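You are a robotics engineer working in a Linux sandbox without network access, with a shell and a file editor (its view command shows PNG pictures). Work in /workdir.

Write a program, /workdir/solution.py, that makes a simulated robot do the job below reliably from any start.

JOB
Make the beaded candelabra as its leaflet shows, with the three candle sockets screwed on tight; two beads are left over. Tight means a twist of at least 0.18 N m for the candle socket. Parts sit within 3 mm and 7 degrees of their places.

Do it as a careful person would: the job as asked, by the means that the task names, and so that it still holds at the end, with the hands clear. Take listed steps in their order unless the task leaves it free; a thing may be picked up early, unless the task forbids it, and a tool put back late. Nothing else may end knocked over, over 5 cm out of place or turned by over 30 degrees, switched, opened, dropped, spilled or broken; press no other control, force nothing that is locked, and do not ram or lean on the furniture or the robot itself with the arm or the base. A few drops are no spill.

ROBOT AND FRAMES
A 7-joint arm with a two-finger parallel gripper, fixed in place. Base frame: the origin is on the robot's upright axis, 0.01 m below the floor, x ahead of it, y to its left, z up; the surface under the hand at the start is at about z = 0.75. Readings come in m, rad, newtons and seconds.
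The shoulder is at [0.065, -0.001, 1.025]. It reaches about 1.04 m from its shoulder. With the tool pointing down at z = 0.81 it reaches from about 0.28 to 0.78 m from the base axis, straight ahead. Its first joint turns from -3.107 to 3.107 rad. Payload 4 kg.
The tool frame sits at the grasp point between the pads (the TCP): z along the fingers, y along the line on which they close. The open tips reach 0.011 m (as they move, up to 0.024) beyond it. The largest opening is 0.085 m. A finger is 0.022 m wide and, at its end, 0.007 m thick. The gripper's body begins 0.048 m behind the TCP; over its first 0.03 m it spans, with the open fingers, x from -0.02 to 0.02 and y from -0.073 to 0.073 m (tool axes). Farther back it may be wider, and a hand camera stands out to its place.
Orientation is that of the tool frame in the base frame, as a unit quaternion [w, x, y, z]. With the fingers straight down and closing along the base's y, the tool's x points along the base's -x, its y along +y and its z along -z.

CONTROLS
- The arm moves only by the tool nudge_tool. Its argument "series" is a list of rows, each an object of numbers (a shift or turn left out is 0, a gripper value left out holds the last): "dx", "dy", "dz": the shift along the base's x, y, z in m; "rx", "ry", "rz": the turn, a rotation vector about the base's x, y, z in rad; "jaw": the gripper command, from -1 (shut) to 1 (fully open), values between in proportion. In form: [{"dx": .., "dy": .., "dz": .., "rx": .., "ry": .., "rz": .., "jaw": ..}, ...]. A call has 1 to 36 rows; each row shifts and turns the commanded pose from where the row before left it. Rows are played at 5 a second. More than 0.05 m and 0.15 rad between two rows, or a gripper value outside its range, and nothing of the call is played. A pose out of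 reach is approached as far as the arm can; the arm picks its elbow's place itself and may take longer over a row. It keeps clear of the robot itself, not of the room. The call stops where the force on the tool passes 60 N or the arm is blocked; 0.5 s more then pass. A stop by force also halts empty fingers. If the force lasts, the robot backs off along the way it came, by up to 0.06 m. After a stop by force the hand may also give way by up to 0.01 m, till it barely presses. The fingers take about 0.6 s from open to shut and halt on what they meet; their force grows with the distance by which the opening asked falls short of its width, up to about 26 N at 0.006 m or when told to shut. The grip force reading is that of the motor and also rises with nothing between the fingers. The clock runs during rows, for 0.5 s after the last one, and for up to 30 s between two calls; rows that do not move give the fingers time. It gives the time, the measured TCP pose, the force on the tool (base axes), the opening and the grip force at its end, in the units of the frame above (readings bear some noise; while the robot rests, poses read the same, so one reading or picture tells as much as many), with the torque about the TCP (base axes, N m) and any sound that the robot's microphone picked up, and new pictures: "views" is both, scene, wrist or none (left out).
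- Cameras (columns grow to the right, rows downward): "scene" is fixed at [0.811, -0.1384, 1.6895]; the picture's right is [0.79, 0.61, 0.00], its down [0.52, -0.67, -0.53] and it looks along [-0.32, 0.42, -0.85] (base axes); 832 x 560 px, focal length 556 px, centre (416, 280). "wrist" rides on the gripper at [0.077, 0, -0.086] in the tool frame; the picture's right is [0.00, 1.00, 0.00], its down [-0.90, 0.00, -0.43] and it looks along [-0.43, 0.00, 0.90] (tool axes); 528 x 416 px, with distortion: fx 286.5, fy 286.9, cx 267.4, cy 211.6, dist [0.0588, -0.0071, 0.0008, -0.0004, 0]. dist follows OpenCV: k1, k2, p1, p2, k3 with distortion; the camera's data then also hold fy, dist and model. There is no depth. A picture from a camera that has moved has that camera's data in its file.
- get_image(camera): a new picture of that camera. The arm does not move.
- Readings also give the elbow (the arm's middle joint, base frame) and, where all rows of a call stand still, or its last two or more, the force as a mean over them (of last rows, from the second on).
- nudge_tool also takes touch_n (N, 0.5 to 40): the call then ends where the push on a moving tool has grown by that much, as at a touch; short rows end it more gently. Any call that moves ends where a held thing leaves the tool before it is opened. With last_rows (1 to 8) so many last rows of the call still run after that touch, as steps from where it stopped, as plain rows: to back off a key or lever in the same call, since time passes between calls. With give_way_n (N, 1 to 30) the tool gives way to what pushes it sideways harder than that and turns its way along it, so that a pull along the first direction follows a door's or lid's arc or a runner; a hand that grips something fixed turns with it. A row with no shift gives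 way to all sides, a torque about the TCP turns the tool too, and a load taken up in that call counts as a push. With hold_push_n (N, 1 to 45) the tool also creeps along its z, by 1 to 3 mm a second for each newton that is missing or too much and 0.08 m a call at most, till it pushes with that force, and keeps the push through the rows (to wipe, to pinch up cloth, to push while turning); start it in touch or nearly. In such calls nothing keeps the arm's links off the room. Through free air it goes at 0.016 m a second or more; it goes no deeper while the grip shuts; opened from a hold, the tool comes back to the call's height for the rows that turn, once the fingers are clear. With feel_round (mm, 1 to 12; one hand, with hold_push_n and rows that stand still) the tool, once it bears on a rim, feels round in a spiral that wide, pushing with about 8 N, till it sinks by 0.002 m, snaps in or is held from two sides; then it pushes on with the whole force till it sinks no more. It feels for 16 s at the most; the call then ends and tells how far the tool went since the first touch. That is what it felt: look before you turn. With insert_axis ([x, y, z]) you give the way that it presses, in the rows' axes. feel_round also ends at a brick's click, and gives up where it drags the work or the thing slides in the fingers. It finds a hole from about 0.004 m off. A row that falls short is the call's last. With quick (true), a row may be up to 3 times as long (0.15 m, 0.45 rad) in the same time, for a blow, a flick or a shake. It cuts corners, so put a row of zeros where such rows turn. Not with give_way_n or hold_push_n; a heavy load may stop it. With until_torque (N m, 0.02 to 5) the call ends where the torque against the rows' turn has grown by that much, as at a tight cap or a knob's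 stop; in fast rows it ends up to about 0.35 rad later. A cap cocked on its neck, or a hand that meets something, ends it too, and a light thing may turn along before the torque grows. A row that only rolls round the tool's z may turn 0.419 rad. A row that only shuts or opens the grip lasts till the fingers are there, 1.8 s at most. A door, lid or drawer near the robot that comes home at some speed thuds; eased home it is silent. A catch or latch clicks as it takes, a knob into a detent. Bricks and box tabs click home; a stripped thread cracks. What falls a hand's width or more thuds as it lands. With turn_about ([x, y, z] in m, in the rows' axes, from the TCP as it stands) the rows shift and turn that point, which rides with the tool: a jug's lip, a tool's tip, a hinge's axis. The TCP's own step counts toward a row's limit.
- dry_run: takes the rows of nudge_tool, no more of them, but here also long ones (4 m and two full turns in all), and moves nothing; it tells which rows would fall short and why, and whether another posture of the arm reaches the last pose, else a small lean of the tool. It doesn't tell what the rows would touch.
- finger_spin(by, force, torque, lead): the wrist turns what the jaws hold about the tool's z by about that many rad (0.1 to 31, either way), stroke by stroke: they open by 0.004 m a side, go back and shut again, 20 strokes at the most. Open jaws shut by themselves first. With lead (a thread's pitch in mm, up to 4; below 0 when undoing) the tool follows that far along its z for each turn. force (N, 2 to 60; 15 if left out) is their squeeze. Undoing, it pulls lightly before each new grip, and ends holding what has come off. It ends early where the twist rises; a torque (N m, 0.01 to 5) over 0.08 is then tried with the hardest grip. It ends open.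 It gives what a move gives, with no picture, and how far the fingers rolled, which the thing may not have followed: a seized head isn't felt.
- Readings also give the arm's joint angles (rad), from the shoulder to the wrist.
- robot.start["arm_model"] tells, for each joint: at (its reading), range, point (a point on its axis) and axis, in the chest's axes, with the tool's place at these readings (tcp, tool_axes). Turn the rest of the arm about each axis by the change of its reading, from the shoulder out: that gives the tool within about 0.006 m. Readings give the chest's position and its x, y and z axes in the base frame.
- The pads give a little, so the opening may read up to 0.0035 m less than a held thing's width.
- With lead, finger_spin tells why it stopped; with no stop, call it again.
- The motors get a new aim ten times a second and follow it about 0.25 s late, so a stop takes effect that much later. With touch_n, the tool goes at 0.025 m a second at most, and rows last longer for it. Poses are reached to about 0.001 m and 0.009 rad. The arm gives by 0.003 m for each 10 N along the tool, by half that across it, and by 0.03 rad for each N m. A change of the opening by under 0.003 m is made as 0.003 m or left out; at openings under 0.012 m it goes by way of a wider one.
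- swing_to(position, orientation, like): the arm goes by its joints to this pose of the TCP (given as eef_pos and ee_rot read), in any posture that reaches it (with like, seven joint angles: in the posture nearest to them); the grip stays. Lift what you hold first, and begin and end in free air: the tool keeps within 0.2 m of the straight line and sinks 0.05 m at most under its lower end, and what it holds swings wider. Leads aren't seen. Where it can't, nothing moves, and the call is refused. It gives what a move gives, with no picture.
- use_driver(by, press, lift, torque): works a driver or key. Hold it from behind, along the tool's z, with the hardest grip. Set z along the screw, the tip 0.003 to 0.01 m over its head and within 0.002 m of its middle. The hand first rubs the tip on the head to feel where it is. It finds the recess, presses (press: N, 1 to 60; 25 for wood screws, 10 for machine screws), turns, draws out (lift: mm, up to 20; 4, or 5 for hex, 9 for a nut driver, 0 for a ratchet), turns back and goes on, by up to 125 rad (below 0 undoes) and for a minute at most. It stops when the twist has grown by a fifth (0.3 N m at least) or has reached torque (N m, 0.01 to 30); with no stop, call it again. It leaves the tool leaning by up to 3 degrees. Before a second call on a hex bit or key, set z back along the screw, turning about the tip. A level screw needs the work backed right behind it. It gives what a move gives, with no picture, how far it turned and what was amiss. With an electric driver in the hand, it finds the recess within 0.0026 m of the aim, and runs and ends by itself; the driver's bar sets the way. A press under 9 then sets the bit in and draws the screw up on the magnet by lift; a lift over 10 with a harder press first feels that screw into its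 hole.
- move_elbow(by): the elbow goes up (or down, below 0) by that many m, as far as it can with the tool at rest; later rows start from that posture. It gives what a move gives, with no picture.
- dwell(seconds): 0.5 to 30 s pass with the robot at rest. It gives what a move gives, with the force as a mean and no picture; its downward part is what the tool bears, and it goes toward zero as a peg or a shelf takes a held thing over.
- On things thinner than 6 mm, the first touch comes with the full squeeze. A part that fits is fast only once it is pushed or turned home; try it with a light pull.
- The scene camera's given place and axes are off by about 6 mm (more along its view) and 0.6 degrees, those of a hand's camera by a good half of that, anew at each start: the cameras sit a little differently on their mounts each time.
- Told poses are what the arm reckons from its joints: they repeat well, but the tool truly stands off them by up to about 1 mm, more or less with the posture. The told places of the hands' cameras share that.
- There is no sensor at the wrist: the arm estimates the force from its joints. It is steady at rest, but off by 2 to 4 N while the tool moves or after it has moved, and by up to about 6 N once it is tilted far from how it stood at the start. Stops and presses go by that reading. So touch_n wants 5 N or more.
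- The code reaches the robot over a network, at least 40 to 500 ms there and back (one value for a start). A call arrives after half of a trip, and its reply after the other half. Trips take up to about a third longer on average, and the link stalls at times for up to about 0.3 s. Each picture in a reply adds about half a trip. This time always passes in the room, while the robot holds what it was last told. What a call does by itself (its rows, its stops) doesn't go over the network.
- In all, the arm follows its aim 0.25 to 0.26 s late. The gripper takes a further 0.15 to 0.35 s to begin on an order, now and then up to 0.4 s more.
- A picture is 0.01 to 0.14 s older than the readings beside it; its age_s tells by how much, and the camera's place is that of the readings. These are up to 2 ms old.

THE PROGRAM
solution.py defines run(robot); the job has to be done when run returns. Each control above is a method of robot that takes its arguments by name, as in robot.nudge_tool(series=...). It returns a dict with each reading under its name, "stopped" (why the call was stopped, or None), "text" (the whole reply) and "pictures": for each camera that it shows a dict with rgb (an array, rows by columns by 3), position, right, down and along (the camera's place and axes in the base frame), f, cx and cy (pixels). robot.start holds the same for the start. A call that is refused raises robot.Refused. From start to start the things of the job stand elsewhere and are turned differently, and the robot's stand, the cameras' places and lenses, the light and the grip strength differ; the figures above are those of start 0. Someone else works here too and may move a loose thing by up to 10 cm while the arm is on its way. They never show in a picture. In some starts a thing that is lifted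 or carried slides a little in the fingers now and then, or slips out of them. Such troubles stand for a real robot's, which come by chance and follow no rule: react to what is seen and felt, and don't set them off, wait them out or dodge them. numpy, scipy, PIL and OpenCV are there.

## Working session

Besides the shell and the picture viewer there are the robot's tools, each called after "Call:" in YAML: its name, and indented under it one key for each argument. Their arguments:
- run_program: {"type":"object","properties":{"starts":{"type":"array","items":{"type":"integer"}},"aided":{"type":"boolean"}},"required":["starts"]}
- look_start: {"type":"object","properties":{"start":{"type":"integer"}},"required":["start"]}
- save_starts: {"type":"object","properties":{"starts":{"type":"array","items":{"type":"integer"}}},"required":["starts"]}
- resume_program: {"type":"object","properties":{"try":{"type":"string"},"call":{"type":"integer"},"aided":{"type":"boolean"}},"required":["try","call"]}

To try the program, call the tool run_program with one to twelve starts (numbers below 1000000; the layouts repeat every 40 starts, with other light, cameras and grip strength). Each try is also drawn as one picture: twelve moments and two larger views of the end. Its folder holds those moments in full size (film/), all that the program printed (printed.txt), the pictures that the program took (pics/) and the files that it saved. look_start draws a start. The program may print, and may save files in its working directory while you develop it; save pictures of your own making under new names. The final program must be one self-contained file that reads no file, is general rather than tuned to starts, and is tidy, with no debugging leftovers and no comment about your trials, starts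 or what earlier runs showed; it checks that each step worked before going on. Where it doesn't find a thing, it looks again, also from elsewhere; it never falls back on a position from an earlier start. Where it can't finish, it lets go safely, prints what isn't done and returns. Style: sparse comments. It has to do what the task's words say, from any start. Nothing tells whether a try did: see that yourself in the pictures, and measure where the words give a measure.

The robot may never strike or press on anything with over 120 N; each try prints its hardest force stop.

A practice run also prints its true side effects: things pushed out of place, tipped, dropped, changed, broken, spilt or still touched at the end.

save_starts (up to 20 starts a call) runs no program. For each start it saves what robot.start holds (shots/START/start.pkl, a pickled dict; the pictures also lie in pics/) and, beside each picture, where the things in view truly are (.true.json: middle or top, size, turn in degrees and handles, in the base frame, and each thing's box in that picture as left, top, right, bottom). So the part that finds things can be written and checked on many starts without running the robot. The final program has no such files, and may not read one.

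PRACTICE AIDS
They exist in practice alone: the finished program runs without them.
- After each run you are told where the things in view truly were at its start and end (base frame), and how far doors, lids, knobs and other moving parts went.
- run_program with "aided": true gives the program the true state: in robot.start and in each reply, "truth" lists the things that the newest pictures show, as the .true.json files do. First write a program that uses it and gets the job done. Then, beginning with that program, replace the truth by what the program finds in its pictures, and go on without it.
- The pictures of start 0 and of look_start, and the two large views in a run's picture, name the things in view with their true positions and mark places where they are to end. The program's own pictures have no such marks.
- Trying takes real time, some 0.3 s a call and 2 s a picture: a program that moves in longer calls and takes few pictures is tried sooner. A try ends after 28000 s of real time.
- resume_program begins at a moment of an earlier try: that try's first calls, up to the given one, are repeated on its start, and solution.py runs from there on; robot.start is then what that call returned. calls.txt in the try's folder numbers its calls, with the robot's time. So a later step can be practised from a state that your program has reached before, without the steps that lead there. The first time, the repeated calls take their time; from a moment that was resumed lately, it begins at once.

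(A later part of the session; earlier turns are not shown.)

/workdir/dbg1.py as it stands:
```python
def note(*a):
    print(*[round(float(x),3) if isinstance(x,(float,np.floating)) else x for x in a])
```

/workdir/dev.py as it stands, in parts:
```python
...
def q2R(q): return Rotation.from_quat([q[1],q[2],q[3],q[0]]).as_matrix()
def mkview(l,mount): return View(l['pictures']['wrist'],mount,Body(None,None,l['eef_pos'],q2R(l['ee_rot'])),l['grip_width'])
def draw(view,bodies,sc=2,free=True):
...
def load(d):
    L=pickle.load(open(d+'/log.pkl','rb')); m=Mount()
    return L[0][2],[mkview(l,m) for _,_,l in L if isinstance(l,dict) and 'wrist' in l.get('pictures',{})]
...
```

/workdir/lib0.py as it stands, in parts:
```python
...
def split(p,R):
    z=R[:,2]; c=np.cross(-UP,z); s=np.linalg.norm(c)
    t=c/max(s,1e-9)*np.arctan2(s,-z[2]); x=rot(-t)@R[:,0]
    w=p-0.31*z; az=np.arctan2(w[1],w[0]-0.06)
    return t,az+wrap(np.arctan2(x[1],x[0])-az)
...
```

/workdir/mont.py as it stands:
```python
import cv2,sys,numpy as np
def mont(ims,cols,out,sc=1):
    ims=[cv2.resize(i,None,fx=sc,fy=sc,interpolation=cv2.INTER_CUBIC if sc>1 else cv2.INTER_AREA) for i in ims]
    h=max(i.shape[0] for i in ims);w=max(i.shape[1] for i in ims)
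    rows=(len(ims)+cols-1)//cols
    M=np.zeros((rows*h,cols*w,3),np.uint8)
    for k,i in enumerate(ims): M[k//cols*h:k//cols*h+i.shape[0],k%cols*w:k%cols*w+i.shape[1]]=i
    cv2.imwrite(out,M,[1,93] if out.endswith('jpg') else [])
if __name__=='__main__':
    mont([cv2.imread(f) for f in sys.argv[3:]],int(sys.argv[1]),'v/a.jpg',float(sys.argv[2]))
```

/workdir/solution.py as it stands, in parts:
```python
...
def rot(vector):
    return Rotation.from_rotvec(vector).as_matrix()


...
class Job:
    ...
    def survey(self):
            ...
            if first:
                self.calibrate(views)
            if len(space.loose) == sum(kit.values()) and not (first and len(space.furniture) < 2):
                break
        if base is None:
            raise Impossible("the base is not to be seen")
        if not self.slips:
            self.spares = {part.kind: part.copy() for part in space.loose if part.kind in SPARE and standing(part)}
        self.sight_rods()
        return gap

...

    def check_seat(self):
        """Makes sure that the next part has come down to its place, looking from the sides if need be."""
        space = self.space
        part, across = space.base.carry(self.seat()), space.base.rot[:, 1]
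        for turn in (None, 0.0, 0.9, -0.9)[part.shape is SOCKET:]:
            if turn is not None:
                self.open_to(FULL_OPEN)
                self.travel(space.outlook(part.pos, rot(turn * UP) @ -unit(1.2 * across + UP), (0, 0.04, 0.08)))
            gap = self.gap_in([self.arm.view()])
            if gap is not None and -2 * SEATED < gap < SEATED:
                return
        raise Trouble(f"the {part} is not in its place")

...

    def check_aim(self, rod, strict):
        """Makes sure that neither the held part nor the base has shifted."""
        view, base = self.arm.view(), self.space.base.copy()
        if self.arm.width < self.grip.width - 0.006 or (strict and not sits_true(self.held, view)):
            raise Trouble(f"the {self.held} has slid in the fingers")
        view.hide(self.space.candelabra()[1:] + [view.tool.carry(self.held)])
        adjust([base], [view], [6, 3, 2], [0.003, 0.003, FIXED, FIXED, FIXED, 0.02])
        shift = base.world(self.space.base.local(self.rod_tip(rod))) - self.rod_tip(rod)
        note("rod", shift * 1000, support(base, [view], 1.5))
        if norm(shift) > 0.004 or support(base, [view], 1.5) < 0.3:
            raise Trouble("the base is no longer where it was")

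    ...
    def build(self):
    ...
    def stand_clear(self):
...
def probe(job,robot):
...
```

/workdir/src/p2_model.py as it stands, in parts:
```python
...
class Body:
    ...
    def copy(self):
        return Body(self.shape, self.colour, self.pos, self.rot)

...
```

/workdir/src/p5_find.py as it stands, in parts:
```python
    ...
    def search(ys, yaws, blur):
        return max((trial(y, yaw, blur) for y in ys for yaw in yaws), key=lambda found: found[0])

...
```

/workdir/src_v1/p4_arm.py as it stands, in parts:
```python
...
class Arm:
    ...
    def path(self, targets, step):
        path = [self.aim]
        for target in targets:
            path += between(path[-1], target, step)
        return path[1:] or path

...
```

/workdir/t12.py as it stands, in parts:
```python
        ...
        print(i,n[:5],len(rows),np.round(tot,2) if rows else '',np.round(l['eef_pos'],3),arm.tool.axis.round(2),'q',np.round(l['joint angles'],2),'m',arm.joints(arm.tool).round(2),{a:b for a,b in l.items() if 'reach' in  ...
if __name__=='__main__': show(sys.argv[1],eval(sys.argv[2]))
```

View /workdir/v/a.png

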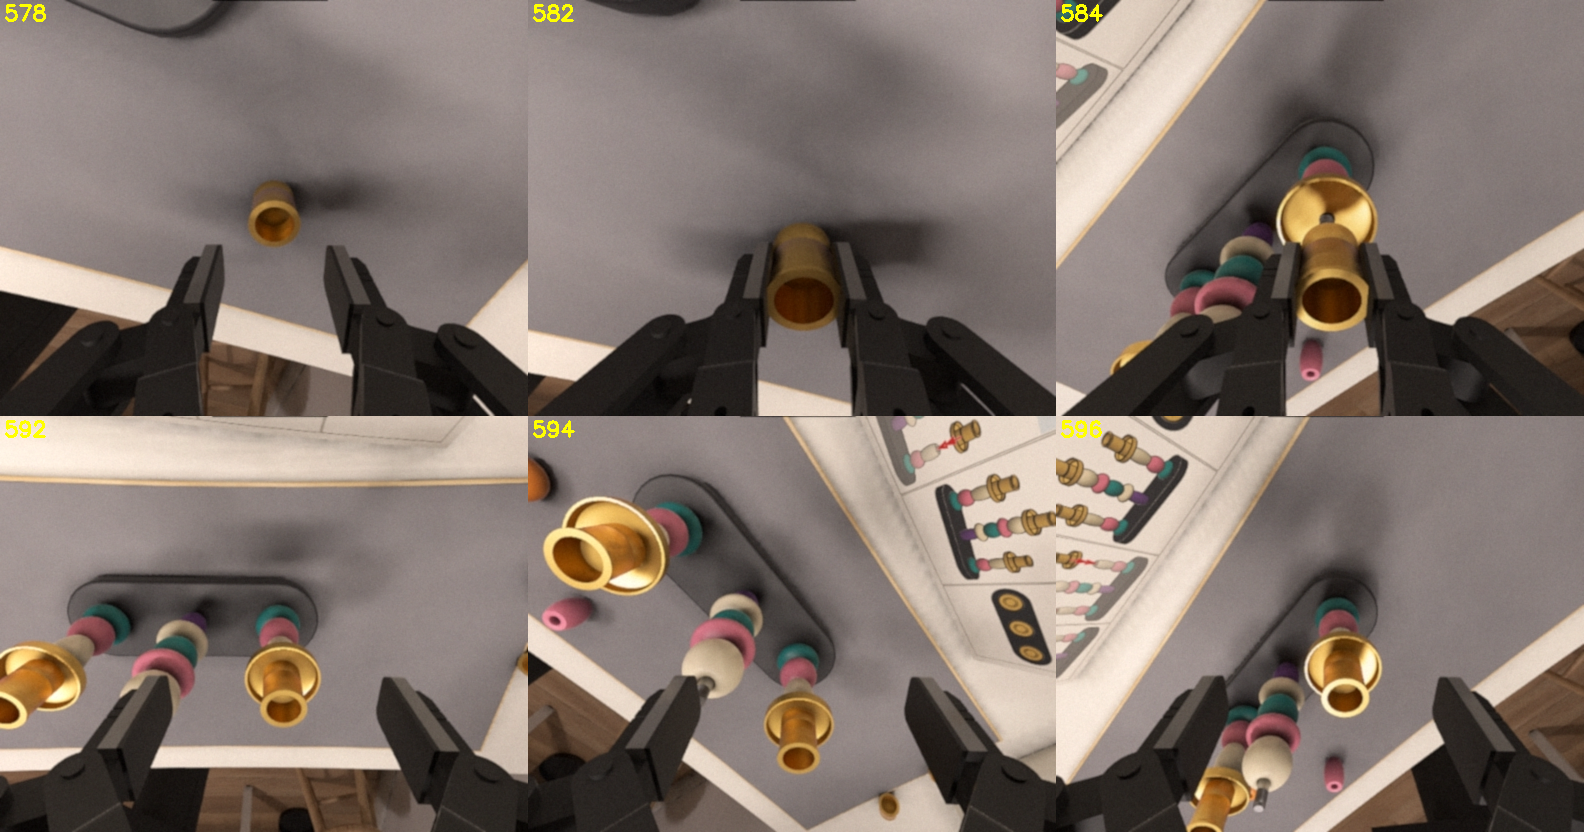

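```bash
cd /workdir && grep -nE "finge|Trying|^base|sighted|=====|^gap|^rod|in hand|enter" runs/014_start10/printed.txt | awk -F: '$1>690' | cut -c1-260
```

```text
703:base [0.66 0.66 0.17 0.66 0.66 0.66 0.66 0.66 0.66] [0.    0.045 0.001]
704:gap gold socket 0.006 [ 0.  0. 10.]
720:sighted [-0.57   0.223 -0.792] [0.72, 0.72, 0.79, 0.95, 0.94, 0.92]
754:in hand [0.163 0.016 0.116] 0.038 0.639
755:rod [-0.17   0.089  0.   ] 0.749
758:enter (0, 0) True [ 0.132 -0.146 -3.173] 5.827
759:  #587 finge 0 {'by': 20, 'lead': 1.25, 'torque': 0.35} t=1340.5 p=[0.6592, 0.2089, 0.8935] F=[0.2, -2.4, 0.0] w=0.0407  {'fingers rolled': 15.184, 'strokes': 6} real=225.1
760:  #588 finge 0 {'by': 20, 'lead': 1.25, 'torque': 0.35} t=1441.2 p=[0.6565, 0.2099, 0.9] F=[-1.9, -0.5, -0.4] w=0.0612 the twist at the wrist rose to the torque asked for {'fingers rolled': 13.003, 'strokes': 8} real=348.2
765:gap gold socket 0.122 [0.    0.    9.688]
768:gap gold socket 0.556 [-0.01   0.001  9.501]
771:gap gold socket 0.075 [-0.    -0.     0.385]
772:Trying again: the gold socket is not in its place
806:base [0.67 0.42 0.18 0.67 0.67 0.67 0.67 0.67 0.67] [0.008 0.037 0.   ]
807:gap gold socket 0.278 [ 0.002 -0.004  2.837]
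842:base [0.7  0.69 0.21 0.7  0.7  0.7  0.7  0.7  0.7 ] [0.008 0.037 0.001]
843:gap gold socket 0.466 [ 0.002 -0.011  2.343]
879:base [0.71 0.71 0.6  0.71 0.71 0.71 0.71 0.71 0.71] [0.008 0.037 0.001]
880:gap gold socket 0.275 [ 0.003 -0.002  2.316]
895:sighted [-0.582  0.252 -0.744] [0.8, 0.65, 0.76, 0.98, 0.94, 0.9]
931:in hand [-0.179 -0.005 -0.136] 0.024 0.339
932:Trying again: the gold socket has slid in the fingers
972:base [0.67 0.11 0.21 0.68 0.68 0.68 0.68 0.68 0.68] [-0.019  0.033  0.   ]
973:gap gold socket 0.034 [-0.002 -0.003  3.629]
1007:base [0.7  0.13 0.32 0.7  0.7  0.7  0.7  0.7  0.7 ] [-0.019  0.033  0.001]
1008:gap gold socket 0.179 [-0.    -0.001  4.457]
1041:base [0.7 0.7 0.7 0.7 0.7 0.7 0.7 0.7 0.7] [-0.019  0.033  0.001]
1042:gap gold socket 0.385 [0.    0.002 2.006]
1056:sighted [-0.435  0.181 -0.951] [0.74, 0.78, 0.81, 0.96, 0.9, 0.9]
1073:rod [-5.883 -0.945  0.   ] 0.424
1074:Trying again: the base is no longer where it was
1114:base [0.73 0.73 0.73 0.73 0.73 0.73 0.73 0.73 0.73] [-0.022  0.024  0.   ]
1115:gap gold socket 0.204 [-0.002  0.001  3.518]
1149:base [0.7  0.12 0.3  0.7  0.7  0.7  0.7  0.7  0.7 ] [-0.022  0.024  0.001]
1150:gap gold socket 0.193 [-0.004  0.001  4.05 ]
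1183:base [0.32 0.31 0.68 0.68 0.68 0.68 0.68 0.68 0.68] [-0.022  0.024  0.001]
1184:gap gold socket 0.041 [-0.    -0.     0.012]
1198:sighted [-0.62   0.148 -0.932] [0.76, 0.78, 0.81, 0.92, 0.94, 0.9]
1216:rod [-5.413  1.971  0.   ] 0.228
1217:Trying again: the base is no longer where it was
1258:base [0.68 0.68 0.68 0.68 0.68 0.68 0.68 0.68 0.68] [-0.032  0.015  0.   ]
1259:gap gold socket 0.482 [-0.01   0.002 -0.309]
1293:base [0.34 0.26 0.72 0.73 0.73 0.73 0.73 0.73 0.73] [-0.033  0.015  0.001]
1294:gap gold socket 0.67 [-0.022 -0.001 -0.075]
1308:sighted [-0.617 -0.308 -0.243] [0.99, 0.97, 0.92, 0.93, 0.87, 0.8]
1314:  #1091 finge 0 {'by': 20, 'lead': 1.25, 'torque': 0.35} t=2366.5 p=[0.6003, 0.2047, 0.8911] F=[0.1, -0.9, 0.9] w=0.042 the twist at the wrist rose to the torque asked for {'fingers rolled': 0.681, 'strokes': 2} real=69.3
1319:gap gold socket 0.916 [-0.002  0.008 -0.113]
1320:===== 1 gold drip pan
1350:in hand [0.32  0.001 0.226] 0.028 0.659
1351:rod [0.379 0.48  0.   ] 0.866
1354:enter (0, 0) False [-0.009 -0.041 -2.781] 9.619
1359:gap gold drip pan 0.886 [ 0.038 -0.003  0.314]
1360:===== 1 gold socket
1378:in hand [-0.108 -0.002 -0.089] 0.034 0.429
1379:rod [0.159 0.682 0.   ] 0.883
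1382:enter (0, 0) False [-0.033  0.613 -1.8  ] 7.401
1383:  #1142 finge 0 {'by': 20, 'lead': 1.25, 'torque': 0.35} t=2529.0 p=[0.562, 0.2805, 0.9414] F=[0.6, -0.5, 0.8] w=0.0407  {'fingers rolled': 16.406, 'strokes': 6} real=248.1
1384:  #1143 finge 0 {'by': 20, 'lead': 1.25, 'torque': 0.35} t=2593.0 p=[0.5612, 0.281, 0.94] F=[-0.2, -0.8, 0.8] w=0.0405 the twist at the wrist rose to the torque asked for {'fingers rolled': 8.727, 'strokes': 6} real=223.1
1389:gap gold socket 0.6 [-0.003  0.016  1.12 ]
```

```bash
cd /workdir && cat > t15.py <<'E'
import sys,pickle,glob,numpy as np
np.set_printoptions(suppress=True,precision=2,linewidth=200)
for d in sorted(glob.glob(sys.argv[1])):
    L=pickle.load(open(d+'/log.pkl','rb'))
    for n,(name,k,l) in enumerate(L):
        if name=='finger_spin' and isinstance(l,dict) and k['by']>0:
            p=L[n-1][2]
            print(d[-7:],n,'J0',np.array(p['joint angles'])[[2,3,4,6]],'J1',np.array(l['joint angles'])[[2,4,6]],'d',(np.array(l['eef_pos'])-p['eef_pos'])*1000,l['grip_width'],l['fingers rolled'],l['strokes'],round(l['t']-p['t']),(l['stopped'] or '')[:12])
E
python t15.py 'runs/014*'
```

```text
_start0 331 J0 [ 0.    1.07  0.   -0.68] J1 [ 0.54 -0.41 -2.87] d [-0.4 -0.4 -3.1] 0.0413 15.01 6 62 
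_start0 332 J0 [ 0.54  1.09 -0.41 -2.87] J1 [-0.08  0.05 -0.46] d [ 0.2  0.4 -1.5] 0.0415 10.734 6 66 the twist at
_start0 391 J0 [ 0.    0.83 -0.   -0.41] J1 [ 0.52 -0.41 -2.82] d [-0.2  0.2 -1.6] 0.0413 15.184 6 62 
_start0 392 J0 [ 0.52  0.87 -0.41 -2.82] J1 [-0.07  0.07 -0.15] d [-0.3  0.  -2.3] 0.0408 10.28 6 65 the twist at
_start0 525 J0 [ 0.01  0.88 -0.02 -0.53] J1 [ 0.5  -0.37 -2.79] d [ 1.1  0.9 -1.8] 0.0415 15.01 6 61 
_start0 526 J0 [ 0.5   0.92 -0.37 -2.79] J1 [-0.02  0.02 -0.52] d [-0.2 -0.7 -1.9] 0.0415 10.734 6 66 the twist at
_start0 631 J0 [-0.06  0.91  0.04 -0.57] J1 [ 0.48 -0.36 -2.81] d [ 1.1  0.3 -2.5] 0.0413 15.01 6 62 
_start0 632 J0 [ 0.48  0.9  -0.36 -2.81] J1 [-0.01  0.   -0.6 ] d [0.5 0.1 1.2] 0.0408 3.56 4 38 the twist at
_start1 512 J0 [-0.32  1.4   0.22  0.48] J1 [ 0.61 -0.43 -3.04] d [-0.1 -0.5 -3.3] 0.0396 16.581 6 63 
_start1 513 J0 [ 0.61  1.44 -0.43 -3.04] J1 [ 0.04 -0.04 -1.18] d [-1.5  0.3 -0.5] 0.0399 9.18 6 63 the twist at
_start1 579 J0 [ 0.3   1.42 -0.2  -0.44] J1 [ 0.72 -0.49 -3.03] d [ 1.  -0.1 -1.5] 0.0409 15.359 6 64 
_start1 580 J0 [ 0.72  1.43 -0.49 -3.03] J1 [ 0.03 -0.03 -0.77] d [ 0.8 -0.2  0. ] 0.0399 9.652 6 63 the twist at
_start1 655 J0 [-0.07  1.36  0.04 -0.8 ] J1 [ 0.7  -0.42 -3.06] d [ 1.8  0.3 -2. ] 0.0409 15.184 6 62 
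_start1 656 J0 [ 0.7   1.36 -0.42 -3.06] J1 [-0.12  0.07 -0.3 ] d [-0.3 -0.1 -1.3] 0.0403 10.28 6 65 the twist at
_start1 776 J0 [ 0.02  1.37 -0.01 -0.75] J1 [ 0.67 -0.39 -3.06] d [ 0.7 -0.3 -2.9] 0.0393 15.184 6 62 
_start1 777 J0 [ 0.67  1.4  -0.39 -3.06] J1 [-0.14  0.09 -0.29] d [0.5 0.3 0.4] 0.0396 4.695 5 49 the twist at
start10 438 J0 [ 0.12  1.14 -0.09 -0.63] J1 [ 0.61 -0.48 -2.83] d [ 1.2 -0.3 -2.3] 0.0407 15.01 6 62 
start10 439 J0 [ 0.61  1.15 -0.48 -2.83] J1 [ 0.08 -0.07 -0.87] d [-0.1  0.3 -1.3] 0.0396 10.978 7 76 the twist at
start10 587 J0 [-0.07  0.92  0.06 -0.45] J1 [ 0.54 -0.45 -2.81] d [-0.5 -0.7 -2.9] 0.0407 15.184 6 62 
start10 588 J0 [ 0.54  0.96 -0.45 -2.81] J1 [ 0.28 -0.25 -1.6 ] d [-2.7  1.   6.5] 0.0612 13.003 8 101 the twist at
start10 1091 J0 [ 0.05  1.23 -0.04 -0.64] J1 [ 0.01 -0.01 -0.48] d [-0.2  0.   0. ] 0.042 0.681 2 16 the twist at
start10 1142 J0 [-0.22  1.14  0.15  0.65] J1 [ 0.61 -0.42 -2.81] d [ 0.3  0.1 -3.3] 0.0407 16.406 6 64 
start10 1143 J0 [ 0.61  1.19 -0.42 -2.81] J1 [ 0.13 -0.09 -1.02] d [-0.8  0.5 -1.4] 0.0405 8.727 6 64 the twist at
start14 429 J0 [-0.34  1.18  0.25  0.58] J1 [ 0.61 -0.45 -2.97] d [-0.4  0.4 -2.7] 0.0403 16.581 6 64 
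start14 430 J0 [ 0.61  1.23 -0.45 -2.97] J1 [ 0.25 -0.19 -1.68] d [-0.6  2.  -1.2] 0.0403 8.936 5 54 the twist at
start14 576 J0 [ 0.1   1.12 -0.07 -0.48] J1 [ 0.63 -0.48 -2.86] d [-0.1 -0.1 -2.2] 0.0407 15.184 6 62 
start14 577 J0 [ 0.63  1.1  -0.48 -2.86] J1 [-0.11  0.08 -0.05] d [-0.2 -0.3 -1.2] 0.0403 10.28 7 73 the twist at
start14 665 J0 [ 0.1   1.09 -0.07 -0.63] J1 [ 0.59 -0.4  -2.87] d [ 0.2 -0.1 -2.6] 0.041 15.01 6 62 
start14 666 J0 [ 0.59  1.11 -0.4  -2.87] J1 [-0.14  0.1  -0.11] d [ 0.6  0.5 -2.2] 0.0414 10.105 6 65 the twist at
start14 768 J0 [ 0.12  1.1  -0.08 -0.63] J1 [ 0.59 -0.41 -2.87] d [-0.2  0.5 -2.3] 0.041 15.01 6 62 
start14 769 J0 [ 0.59  1.11 -0.41 -2.87] J1 [ 0.02 -0.01 -0.67] d [-0.7 -0.4  1.3] 0.041 4.503 4 40 the twist at
start26 335 J0 [-0.29  1.65  0.17  0.56] J1 [ 1.08 -0.66 -3.06] d [-0.5 -0.2 -4.1] 0.0395 16.93 6 64 
start26 336 J0 [ 1.08  1.7  -0.66 -3.06] J1 [ 0.58 -0.34 -1.66] d [ 0.3  0.5 -1.5] 0.0395 8.604 6 61 the twist at
start26 389 J0 [ 0.26  1.61 -0.16 -0.37] J1 [ 1.05 -0.66 -3.07] d [-0.2  0.4 -3. ] 0.0411 15.708 6 62 
start26 390 J0 [ 1.05  1.65 -0.66 -3.07] J1 [ 0.36 -0.22 -0.78] d [ 0.  -0.5 -1.8] 0.0403 9.652 6 62 the twist at
start26 459 J0 [ 0.06  1.58 -0.02 -0.66] J1 [ 1.21 -0.64 -3.06] d [-0.5  0.4 -4.1] 0.0393 15.533 6 63 
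start26 460 J0 [ 1.21  1.6  -0.64 -3.06] J1 [ 0.43 -0.2  -0.74] d [ 0.6 -0.8 -1.8] 0.0395 9.634 6 62 the twist at
start30 375 J0 [ 0.13  1.15 -0.09 -0.63] J1 [ 0.61 -0.45 -2.85] d [ 1.4  0.5 -2.6] 0.0393 15.01 6 62 
start30 376 J0 [ 0.61  1.17 -0.45 -2.85] J1 [-0.16  0.12 -0.06] d [-0.6 -0.5 -3.1] 0.0397 10.21 6 65 the twist at
start30 447 J0 [ 0.07  0.95 -0.05 -0.39] J1 [ 0.58 -0.45 -2.81] d [-0.5 -0.3 -2.2] 0.0403 15.184 6 63 
start30 448 J0 [ 0.58  0.95 -0.45 -2.81] J1 [ 0.04 -0.03 -0.57] d [ 0.9 -0.1 -0.8] 0.0403 9.652 6 63 the twist at
start30 533 J0 [ 0.17  1.   -0.12 -0.49] J1 [ 0.61 -0.43 -2.93] d [ 0.   0.3 -2.7] 0.0407 15.184 6 62 
start30 534 J0 [ 0.61  1.   -0.43 -2.93] J1 [-0.06  0.04 -0.31] d [-1.4 -0.7 -1.3] 0.0403 10.367 6 65 the twist at
start31 424 J0 [ 0.19  1.52 -0.12 -0.58] J1 [ 0.77 -0.52 -3.05] d [-0.1 -0.3 -3. ] 0.0408 15.359 6 63 
start31 425 J0 [ 0.77  1.54 -0.52 -3.05] J1 [-0.07  0.03 -0.4 ] d [ 0.3  0.5 -1.3] 0.0408 10.28 6 65 the twist at
start31 500 J0 [ 0.22  1.35 -0.15 -0.26] J1 [ 0.77 -0.56 -2.93] d [ 0.7 -0.3 -3.5] 0.0408 15.533 6 63 
start31 501 J0 [ 0.77  1.38 -0.56 -2.93] J1 [ 0.12 -0.08 -0.72] d [-0.3  0.1 -2.3] 0.04 9.652 6 65 the twist at
start31 586 J0 [ 0.11  1.4  -0.06 -0.48] J1 [ 0.89 -0.55 -3.06] d [ 1.1 -0.3 -3.5] 0.0408 15.533 6 64 
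start31 587 J0 [ 0.89  1.41 -0.55 -3.06] J1 [ 0.07 -0.05 -0.37] d [-1.3  0.3 -1.4] 0.04 10.28 6 66 the twist at
start31 712 J0 [-0.14  1.38  0.08 -0.59] J1 [ 0.9  -0.55 -3.06] d [-0.6 -0.1 -2.6] 0.0413 15.533 6 63 
start31 713 J0 [ 0.9   1.44 -0.55 -3.06] J1 [-0.19  0.12  0.54] d [0.9 1.3 1.8] 0.0405 4.049 5 47 the twist at
start34 374 J0 [-0.05  1.68  0.03 -0.72] J1 [ 1.03 -0.66 -3.06] d [-0.6  0.4 -2.5] 0.0408 15.533 6 62 
start34 375 J0 [ 1.03  1.71 -0.66 -3.06] J1 [ 0.39 -0.26 -1.06] d [ 0.6 -1.5 -2. ] 0.0404 9.634 7 71 the twist at
start34 431 J0 [ 0.26  1.53 -0.17 -0.2 ] J1 [ 1.02 -0.69 -2.93] d [ 0.1  0.4 -2. ] 0.0408 15.708 6 63 
start34 432 J0 [ 1.02  1.54 -0.69 -2.93] J1 [ 0.26 -0.17 -0.42] d [ 0.  -0.4 -0.9] 0.04 9.547 6 64 the twist at
start34 505 J0 [ 0.08  1.55 -0.04 -0.47] J1 [ 1.14 -0.66 -3.06] d [-0.6  0.5 -2.3] 0.0413 15.708 6 63 
start34 506 J0 [ 1.14  1.58 -0.66 -3.06] J1 [ 0.37 -0.2  -0.63] d [ 0.7 -0.7 -2.3] 0.0413 9.634 6 62 the twist at
_start5 345 J0 [ 0.19  0.94 -0.15 -0.61] J1 [ 0.57 -0.46 -2.89] d [ 0.  -0.1 -1.7] 0.0411 15.01 6 63 
_start5 346 J0 [ 0.57  0.93 -0.46 -2.89] J1 [-0.15  0.12  0.11] d [ 0.3  0.7 -1.6] 0.0405 9.913 6 64 the twist at
_start5 442 J0 [ 0.19  0.68 -0.15 -0.37] J1 [ 0.47 -0.4  -2.72] d [ 0.6 -0.3 -1.4] 0.0411 15.01 6 62 
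_start5 443 J0 [ 0.47  0.69 -0.4  -2.72] J1 [-0.05  0.03  0.01] d [-0.2 -0.2 -2.1] 0.0405 10.332 6 65 the twist at
_start5 527 J0 [-0.04  0.74  0.03 -0.57] J1 [ 0.44 -0.34 -2.68] d [-0.4  0.6 -2.4] 0.0408 14.835 6 62 
_start5 528 J0 [ 0.44  0.76 -0.34 -2.68] J1 [-0.2   0.15  0.52] d [-0.4 -0.7 -1.7] 0.0408 10.751 7 76 the twist at
_start9 449 J0 [ 0.04  1.38 -0.01 -0.65] J1 [ 0.77 -0.53 -3.06] d [-0.4 -0.2 -4. ] 0.0392 15.359 6 62 
_start9 450 J0 [ 0.77  1.4  -0.53 -3.06] J1 [ 0.13 -0.09 -0.9 ] d [-0.6  0.4 -2.3] 0.0396 9.652 6 64 the twist at
_start9 525 J0 [-0.05  1.18  0.05 -0.39] J1 [ 0.65 -0.5  -2.84] d [ 0.1 -0.8 -2.8] 0.0409 15.359 6 62 
_start9 526 J0 [ 0.65  1.19 -0.5  -2.84] J1 [ 0.09 -0.08 -0.68] d [ 1.   0.3 -1.2] 0.0403 9.652 6 63 the twist at
_start9 678 J0 [-0.01  1.21  0.01 -0.51] J1 [ 0.66 -0.44 -3.  ] d [ 0.1  0.2 -3.7] 0.0396 15.359 6 62 
_start9 679 J0 [ 0.66  1.25 -0.44 -3.  ] J1 [-0.1   0.05 -0.15] d [-1.7 -0.6 -1. ] 0.0403 10.228 6 65 the twist at
```

```bash
cd /workdir && sed -n '878,882p;895,945p' runs/014_start10/printed.txt | grep -v move_ | cut -c1-150; python - <<'E'
import pickle
L=pickle.load(open('/workdir/runs/014_start10/log.pkl','rb'))
last=None
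for n,(a,k,l) in enumerate(L):
    if isinstance(l,dict):
        b=[(t['centre'],t['yaw'],t.get('tilt')) for t in l.get('truth',[]) if 'base' in t['name'] or 'candelabra' in t['name']]
        if b and b!=last: print(n,b); last=b
E
```

```text
  #696 nudge 1 {'views': 'wrist'} t=1634.0 p=[0.6932, 0.0365, 1.0041] F=[-1.1, -2.1, -0.5] w=0.0853   real=1.0
base [0.71 0.71 0.6  0.71 0.71 0.71 0.71 0.71 0.71] [0.008 0.037 0.001]
gap gold socket 0.275 [ 0.003 -0.002  2.316]
    gold socket 0.902 [ 0.386 -0.022  0.008] [-0.214  0.899  0.382] 2
  #697 nudge 4  t=1639.9 p=[0.6595, 0.197, 0.9832] F=[-2.0, -1.1, -1.7] w=0.0853   real=3.0
sighted [-0.582  0.252 -0.744] [0.8, 0.65, 0.76, 0.98, 0.94, 0.9]
  #710 nudge 11  t=1658.4 p=[0.7926, -0.0803, 0.8237] F=[-0.2, 0.7, 0.3] w=0.0853   real=1.6
  #711 nudge 1 {'views': 'wrist'} t=1659.1 p=[0.7927, -0.0805, 0.8243] F=[-0.5, 0.4, 0.8] w=0.0853   real=0.9
  #712 nudge 25  t=1665.2 p=[0.7892, -0.0393, 0.8085] F=[-0.1, -1.6, -0.7] w=0.0853   real=3.4
  #713 nudge 4  t=1666.6 p=[0.7945, -0.0299, 0.8173] F=[1.3, -1.5, -0.2] w=0.0853   real=0.8
  #714 nudge 1 {'views': 'wrist'} t=1667.4 p=[0.7946, -0.0296, 0.8175] F=[1.0, -1.1, 0.7] w=0.0853   real=0.8
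confirm gold socket [0.062 0.992 0.353] [-0.202  0.904  0.376] [0.93, 0.92]
plan gold socket [ 0.385 -0.021  0.008] [ 0.101 -0.451 -0.887] 0.045 (array([ 0.2  , -0.08 ,  0.019]), 0.01)
  #715 nudge 1  t=1669.1 p=[0.7946, -0.0296, 0.8174] F=[1.0, -1.1, 0.5] w=0.0452   real=1.0
  #716 nudge 1  t=1670.0 p=[0.7936, -0.024, 0.8254] F=[-1.8, -2.7, -0.9] w=0.0452   real=0.5
  #717 nudge 1 {'views': 'wrist'} t=1670.7 p=[0.7938, -0.024, 0.8257] F=[-0.8, -2.1, 0.3] w=0.0452   real=0.8
confirm gold socket [ 0.15  -0.044  0.124] [-0.205  0.905  0.372] [0.9, 0.94, 0.95]
  #718 nudge 2  t=1671.9 p=[0.7962, -0.033, 0.808] F=[-1.5, -1.1, 0.8] w=0.0452   real=0.6
  #719 nudge 9 {'touch_n': 8} t=1674.2 p=[0.7995, -0.0511, 0.7714] F=[-1.2, -0.7, 0.9] w=0.0452   real=1.3
  #720 nudge 1  t=1676.2 p=[0.7994, -0.051, 0.7715] F=[-1.3, -0.8, 0.9] w=0.026   real=1.9
  #721 nudge 9  t=1678.9 p=[0.6892, -0.0124, 0.8017] F=[-1.5, -2.8, -1.7] w=0.026   real=3.9
  #722 nudge 4  t=1680.3 p=[0.6421, 0.0274, 0.7961] F=[-1.6, -2.3, -1.8] w=0.026   real=2.1
  #723 nudge 8 {'touch_n': 6} t=1682.5 p=[0.6413, 0.0278, 0.7819] F=[-3.6, 0.4, 3.0] w=0.026   real=4.2
  #724 nudge 1  t=1683.7 p=[0.6414, 0.0274, 0.7801] F=[-1.3, -0.6, 0.6] w=0.0452   real=2.8
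  #725 nudge 4  t=1685.0 p=[0.6496, -0.0112, 0.8263] F=[-2.9, 1.3, -1.0] w=0.0452   real=1.0
plan gold socket [ 0.2   -0.08   0.018] [ 0.  0. -1.] 0.045 None
  #726 nudge 30  t=1691.9 p=[0.6397, 0.0388, 0.8375] F=[-2.4, -0.9, -0.2] w=0.0452   real=3.7
  #728 nudge 1 {'views': 'wrist'} t=1694.6 p=[0.6394, 0.0397, 0.8374] F=[0.5, -2.8, 0.2] w=0.0452   real=0.8
  #729 nudge 23  t=1699.9 p=[0.6396, 0.0399, 0.8369] F=[-0.6, -1.0, 0.8] w=0.0452   real=3.0
  #731 nudge 1 {'views': 'wrist'} t=1702.1 p=[0.6396, 0.04, 0.8372] F=[-1.0, -1.6, 0.0] w=0.0452   real=0.8
confirm gold socket [ 0.571 -0.724  0.198] [-0.  0.  1.] [0.92, 0.91]
  #732 nudge 2  t=1703.2 p=[0.6405, 0.0392, 0.8175] F=[-0.1, -4.0, 0.3] w=0.0452   real=0.6
  #733 nudge 9 {'touch_n': 8} t=1705.6 p=[0.6383, 0.0395, 0.7765] F=[0.2, -1.2, -0.1] w=0.0452   real=1.3
  #734 nudge 1  t=1707.3 p=[0.6383, 0.0394, 0.7766] F=[0.2, -1.2, 0.0] w=0.0267   real=5.5
  #735 nudge 1 {'views': 'wrist'} t=1708.1 p=[0.6383, 0.0394, 0.7766] F=[0.1, -1.2, 0.1] w=0.0267   real=4.3
closed [ 0.77  -0.057 14.075] [ 0.511 -0.051 14.074]
  #736 nudge 10  t=1711.0 p=[0.7309, 0.1444, 0.7931] F=[-0.5, -2.4, -0.5] w=0.0256   real=9.2
  #737 nudge 13  t=1714.2 p=[0.6616, 0.1948, 0.9241] F=[2.5, -5.0, 6.8] w=0.0256   real=8.8
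  #738 nudge 1 {'views': 'wrist'} t=1714.9 p=[0.6616, 0.1948, 0.9241] F=[2.5, -5.1, 6.9] w=0.0256   real=4.3
in hand [-0.179 -0.005 -0.136] 0.024 0.339
Trying again: the gold socket has slid in the fingers
  #739 nudge 1  t=1715.8 p=[0.6616, 0.1948, 0.9241] F=[2.5, -5.1, 6.9] w=0.0256   real=4.4
  #740 nudge 20  t=1720.6 p=[0.6401, 0.0385, 0.7907] F=[-1.4, -1.8, 2.6] w=0.0256   real=16.4
  #741 nudge 8 {'touch_n': 6} t=1721.9 p=[0.6392, 0.0377, 0.7908] F=[-1.1, -2.3, -0.1] w=0.0256 stopped in row 4: the force on the tool changed by as 
  #742 nudge 1  t=1723.1 p=[0.6398, 0.038, 0.7905] F=[-0.5, -2.0, -1.8] w=0.0448   real=2.6
  #743 nudge 4  t=1724.5 p=[0.6395, 0.0389, 0.8508] F=[0.7, -2.6, -0.6] w=0.0448   real=0.8
  #744 nudge 4  t=1725.9 p=[0.6399, 0.0381, 0.9111] F=[-2.5, -1.4, -0.3] w=0.0448   real=0.8
  #745 nudge 9  t=1728.4 p=[0.533, 0.316, 1.0213] F=[-0.6, -1.6, -0.7] w=0.0448   real=1.4
  #746 nudge 4  t=1729.8 p=[0.4186, 0.4278, 1.0443] F=[-0.5, -1.8, -1.2] w=0.0448   real=0.8
  #747 nudge 1  t=1731.2 p=[0.4188, 0.4287, 1.044] F=[-1.5, -1.5, -0.5] w=0.0848   real=0.8
  #748 nudge 1 {'views': 'wrist'} t=1731.9 p=[0.4188, 0.4287, 1.044] F=[-1.5, -1.5, -0.6] w=0.0848   real=0.8
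  #749 nudge 4  t=1733.9 p=[0.5152, 0.3013, 1.0194] F=[-1.0, -1.6, -0.7] w=0.0848   real=1.2
  #750 nudge 2  t=1734.9 p=[0.5725, 0.2443, 1.0441] F=[-0.9, -0.2, -0.4] w=0.0848   real=0.6
  #751 nudge 1 {'views': 'wrist'} t=1735.7 p=[0.5723, 0.244, 1.0436] F=[-1.5, -1.0, -0.8] w=0.0848   real=0.8
```

```bash
cd /workdir && for d in runs/014*; do echo -n "$d: "; grep "^gap gold socket" $d/printed.txt | awk '{printf "%s/%s ", $4, $NF=="]"?$(NF-1):$NF}'; echo; done; ls runs/014_start10/film; grep -n "t=1418\|^ *58[6-9] " runs/014_start10/calls.txt | cut -c1-200; echo; for d in runs/014*; do echo -n "$d: "; grep "^in hand" $d/printed.txt | awk '{printf "%s ", $NF}'; echo; done
```

```text
runs/014_start0: 0.838/0.72 0.794/0.158] 0.833/0.965] 0.612/-0.387] 0.835/0.445] 
runs/014_start1: 0.838/0.859] 0.753/0.303] 0.804/1.01 0.607/-0.213] 0.732/0.206] 
runs/014_start10: 0.905/0.789] 0.006/10.] 0.122/9.688] 0.556/9.501] 0.075/0.385] 0.278/2.837] 0.466/2.343] 0.275/2.316] 0.034/3.629] 0.179/4.457] 0.385/2.006] 0.204/3.518] 0.193/4.05 0.041/0.012] 0.482/-0.309] 0.67/-0.075] 0.916/-0.113] 0.6/1.12 
runs/014_start14: 0.896/0.717] 0.011/9.988] 0.906/0.881] 0.823/0.817] 0.577/-0.59 0.83/0.506] 
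runs/014_start26: 0.76/0.077] 0.74/0.308] 0.675/0.782] 
runs/014_start30: 0.915/0.159] 0.826/1.297] 0.824/0.616] 
runs/014_start31: 0.876/1.002] 0.802/0.711] 0.676/0.96 0.607/-0.182] 0.602/0.468] 
runs/014_start34: 0.906/0.849] 0.729/1.517] 0.683/1.441] 
runs/014_start5: 0.837/0.859] 0.558/1.132] 0.551/1.202] 
runs/014_start9: 0.019/0.] 0.871/0.478] 0.909/0.168] 0.0/0.] 0.781/0.495] 
00_0s.png
01_48s.png
02_109s.png
03_223s.png
04_345s.png
05_537s.png
06_741s.png
07_1003s.png
08_1240s.png
09_1773s.png
10_2183s.png
11_2600s.png
586:586 1278.4 s nudge_tool
587:587 1340.5 s finger_spin
588:588 1441.2 s finger_spin
589:589 1442.4 s nudge_tool

runs/014_start0: 0.547 0.895 0.868 0.928 0.879 0.856 0.827 0.832 0.838 0.897 0.813 0.918 0.649 0.889 0.674 0.877 0.581 
runs/014_start1: 0.56 0.839 0.857 0.883 0.825 0.828 0.847 0.794 0.789 0.784 0.788 0.646 0.691 0.878 0.642 0.833 0.598 
runs/014_start10: 0.626 0.893 0.886 0.876 0.802 0.868 0.816 0.696 0.747 0.88 0.805 0.875 0.615 0.851 0.639 0.339 0.659 0.429 
runs/014_start14: 0.587 0.785 0.924 0.854 0.767 0.835 0.855 0.73 0.232 0.77 0.894 0.765 0.574 0.681 0.828 0.664 0.875 0.586 
runs/014_start26: 0.562 0.783 0.875 0.927 0.782 0.884 0.826 0.8 0.854 0.889 0.821 0.653 0.651 0.821 0.642 0.87 0.613 
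runs/014_start30: 0.547 0.908 0.898 0.928 0.864 0.868 0.844 0.793 0.866 0.869 0.847 0.855 0.632 0.825 0.656 0.837 0.615 
runs/014_start31: 0.501 0.843 0.852 0.91 0.854 0.858 0.841 0.833 0.421 0.734 0.846 0.821 0.899 0.599 0.87 0.637 0.836 0.643 
runs/014_start34: 0.54 0.914 0.902 0.89 0.858 0.83 0.804 0.697 0.752 0.851 0.843 0.876 0.647 0.846 0.666 0.856 0.628 
runs/014_start5: 0.544 0.907 0.91 0.91 0.855 0.845 0.85 0.719 0.76 0.877 0.817 0.879 0.648 0.846 0.645 0.784 0.657 
runs/014_start9: 0.562 0.904 0.876 0.863 0.873 0.867 0.839 0.68 0.747 0.883 0.808 0.916 0.374 0.675 0.884 0.653 0.853 0.601 0.678 
```

View /workdir/runs/014_start10/film.png

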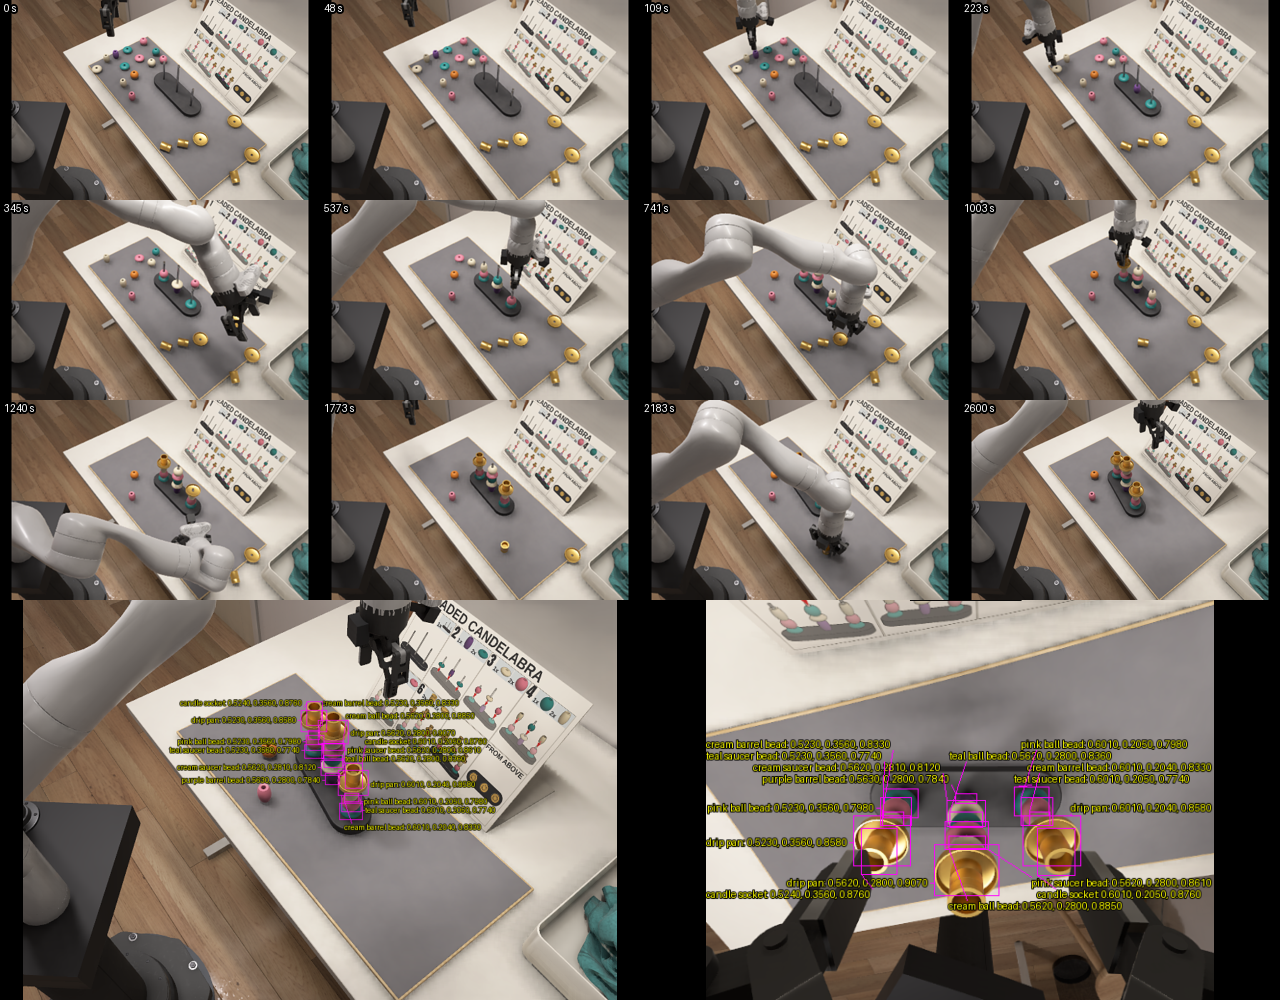

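```bash
cd /workdir && cat > t16.py <<'E'
from dev import *
import re
ims=[]
for s in sys.argv[2:]:
    d=f'runs/{sys.argv[1]}_start{s}'; L=pickle.load(open(d+'/log.pkl','rb')); T=open(d+'/printed.txt').read().split('\n')
    for i,l in enumerate(T):
        if l.startswith('gap gold socket') and 'views' in T[i-1]:
            n=int(re.search(r'#(\d+)',T[i-1])[1]); im=L[n][2]['pictures']['wrist']['rgb'][...,::-1].copy()
            cv2.putText(im,f'{s} #{n} '+l[15:22],(4,20),0,.7,(0,255,255),2); ims.append(im)
mont(ims[:12],4,'v/a.png',.75)
E
python t16.py 014 5 9 31
```

```text
(no output)
```

View /workdir/v/a.png

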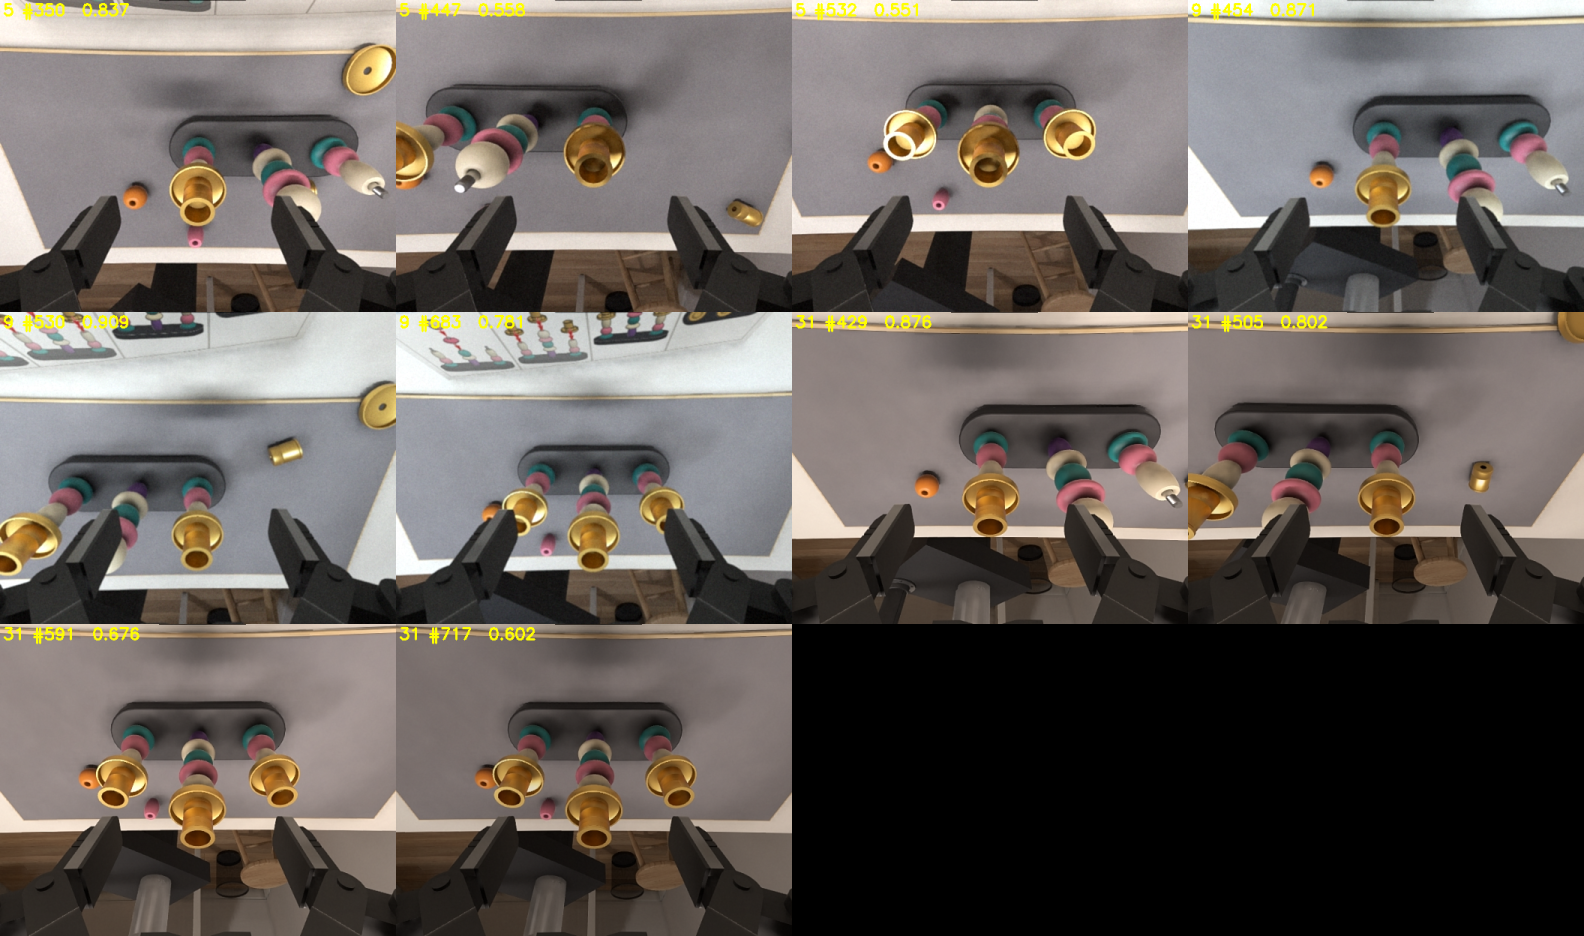

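```bash
cd /workdir && cp solution.py sol014.py && mkdir -p cases && cat > replay.py <<'E'
import sys,pickle,importlib,io,contextlib,os,numpy as np
def replay(d,mod,hook):
    S=importlib.import_module(mod); L=pickle.load(open(d+'/log.pkl','rb'))
    class Done(BaseException): pass
    class R:
        start=L[0][2]; n=0
        class Refused(Exception): pass
        def __getattr__(s,name):
            def f(**k):
                s.n+=1
                if s.n>=len(L) or L[s.n][0]!=name: raise Done(s.n)
                return L[s.n][2]
            return f
    r=R(); job=S.Job(r); hook(S,job,r)
    try:
        with contextlib.redirect_stdout(io.StringIO()):
            job.build(); job.stand_clear(); S.probe(job,r)
    except Done as e: print(d,'ended',e,len(L))
def pack(S,job,r,ns):
    sp=job.space; f=lambda b:(b.shape.name,b.colour,b.pos.copy(),b.rot.copy())
    return dict(ns=ns,offset=job.arm.mount.offset.copy(),gain=job.arm.mount.gain,mat=f(sp.mat),base=f(sp.base),built=[f(b) for b in sp.built],loose=[f(b) for b in sp.loose],furniture=[f(b) for b in sp.furniture],held=job.held and f(job.held))
if __name__=='__main__':
  for d in sys.argv[2:]:
    out=[]
    def hook(S,job,r):
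        def wrapm(name):
            m=getattr(job,name)
            def g(*a,**k):
                n=r.n; pre=pack(S,job,r,None)
                try: return m(*a,**k)
                finally: out.append((name,pre,pack(S,job,r,(n+1,r.n+1))))
            setattr(job,name,g)
        for n in ('sight_rods','check_seat','check_aim','fetch'): wrapm(n)
    replay(d,sys.argv[1],hook); pickle.dump(out,open('cases/'+os.path.basename(d)+'.pkl','wb'))
E
export OMP_NUM_THREADS=1 OPENBLAS_NUM_THREADS=1; (time python replay.py sol014 runs/014_start{10,0,1,5,26}) 2>&1 | grep -v "^$\|user\|sys" & (time python replay.py sol014 runs/014_start{9,14,31,30,34}) 2>&1 | grep -v "^$\|user\|sys"; wait
```

```text
runs/014_start9 ended 685 685
runs/014_start30 ended 540 540
runs/014_start34 ended 513 513
real	5m32.488s
runs/014_start10 ended 1149 1149
runs/014_start5 ended 534 534
runs/014_start26 ended 467 467
real	6m11.620s
```

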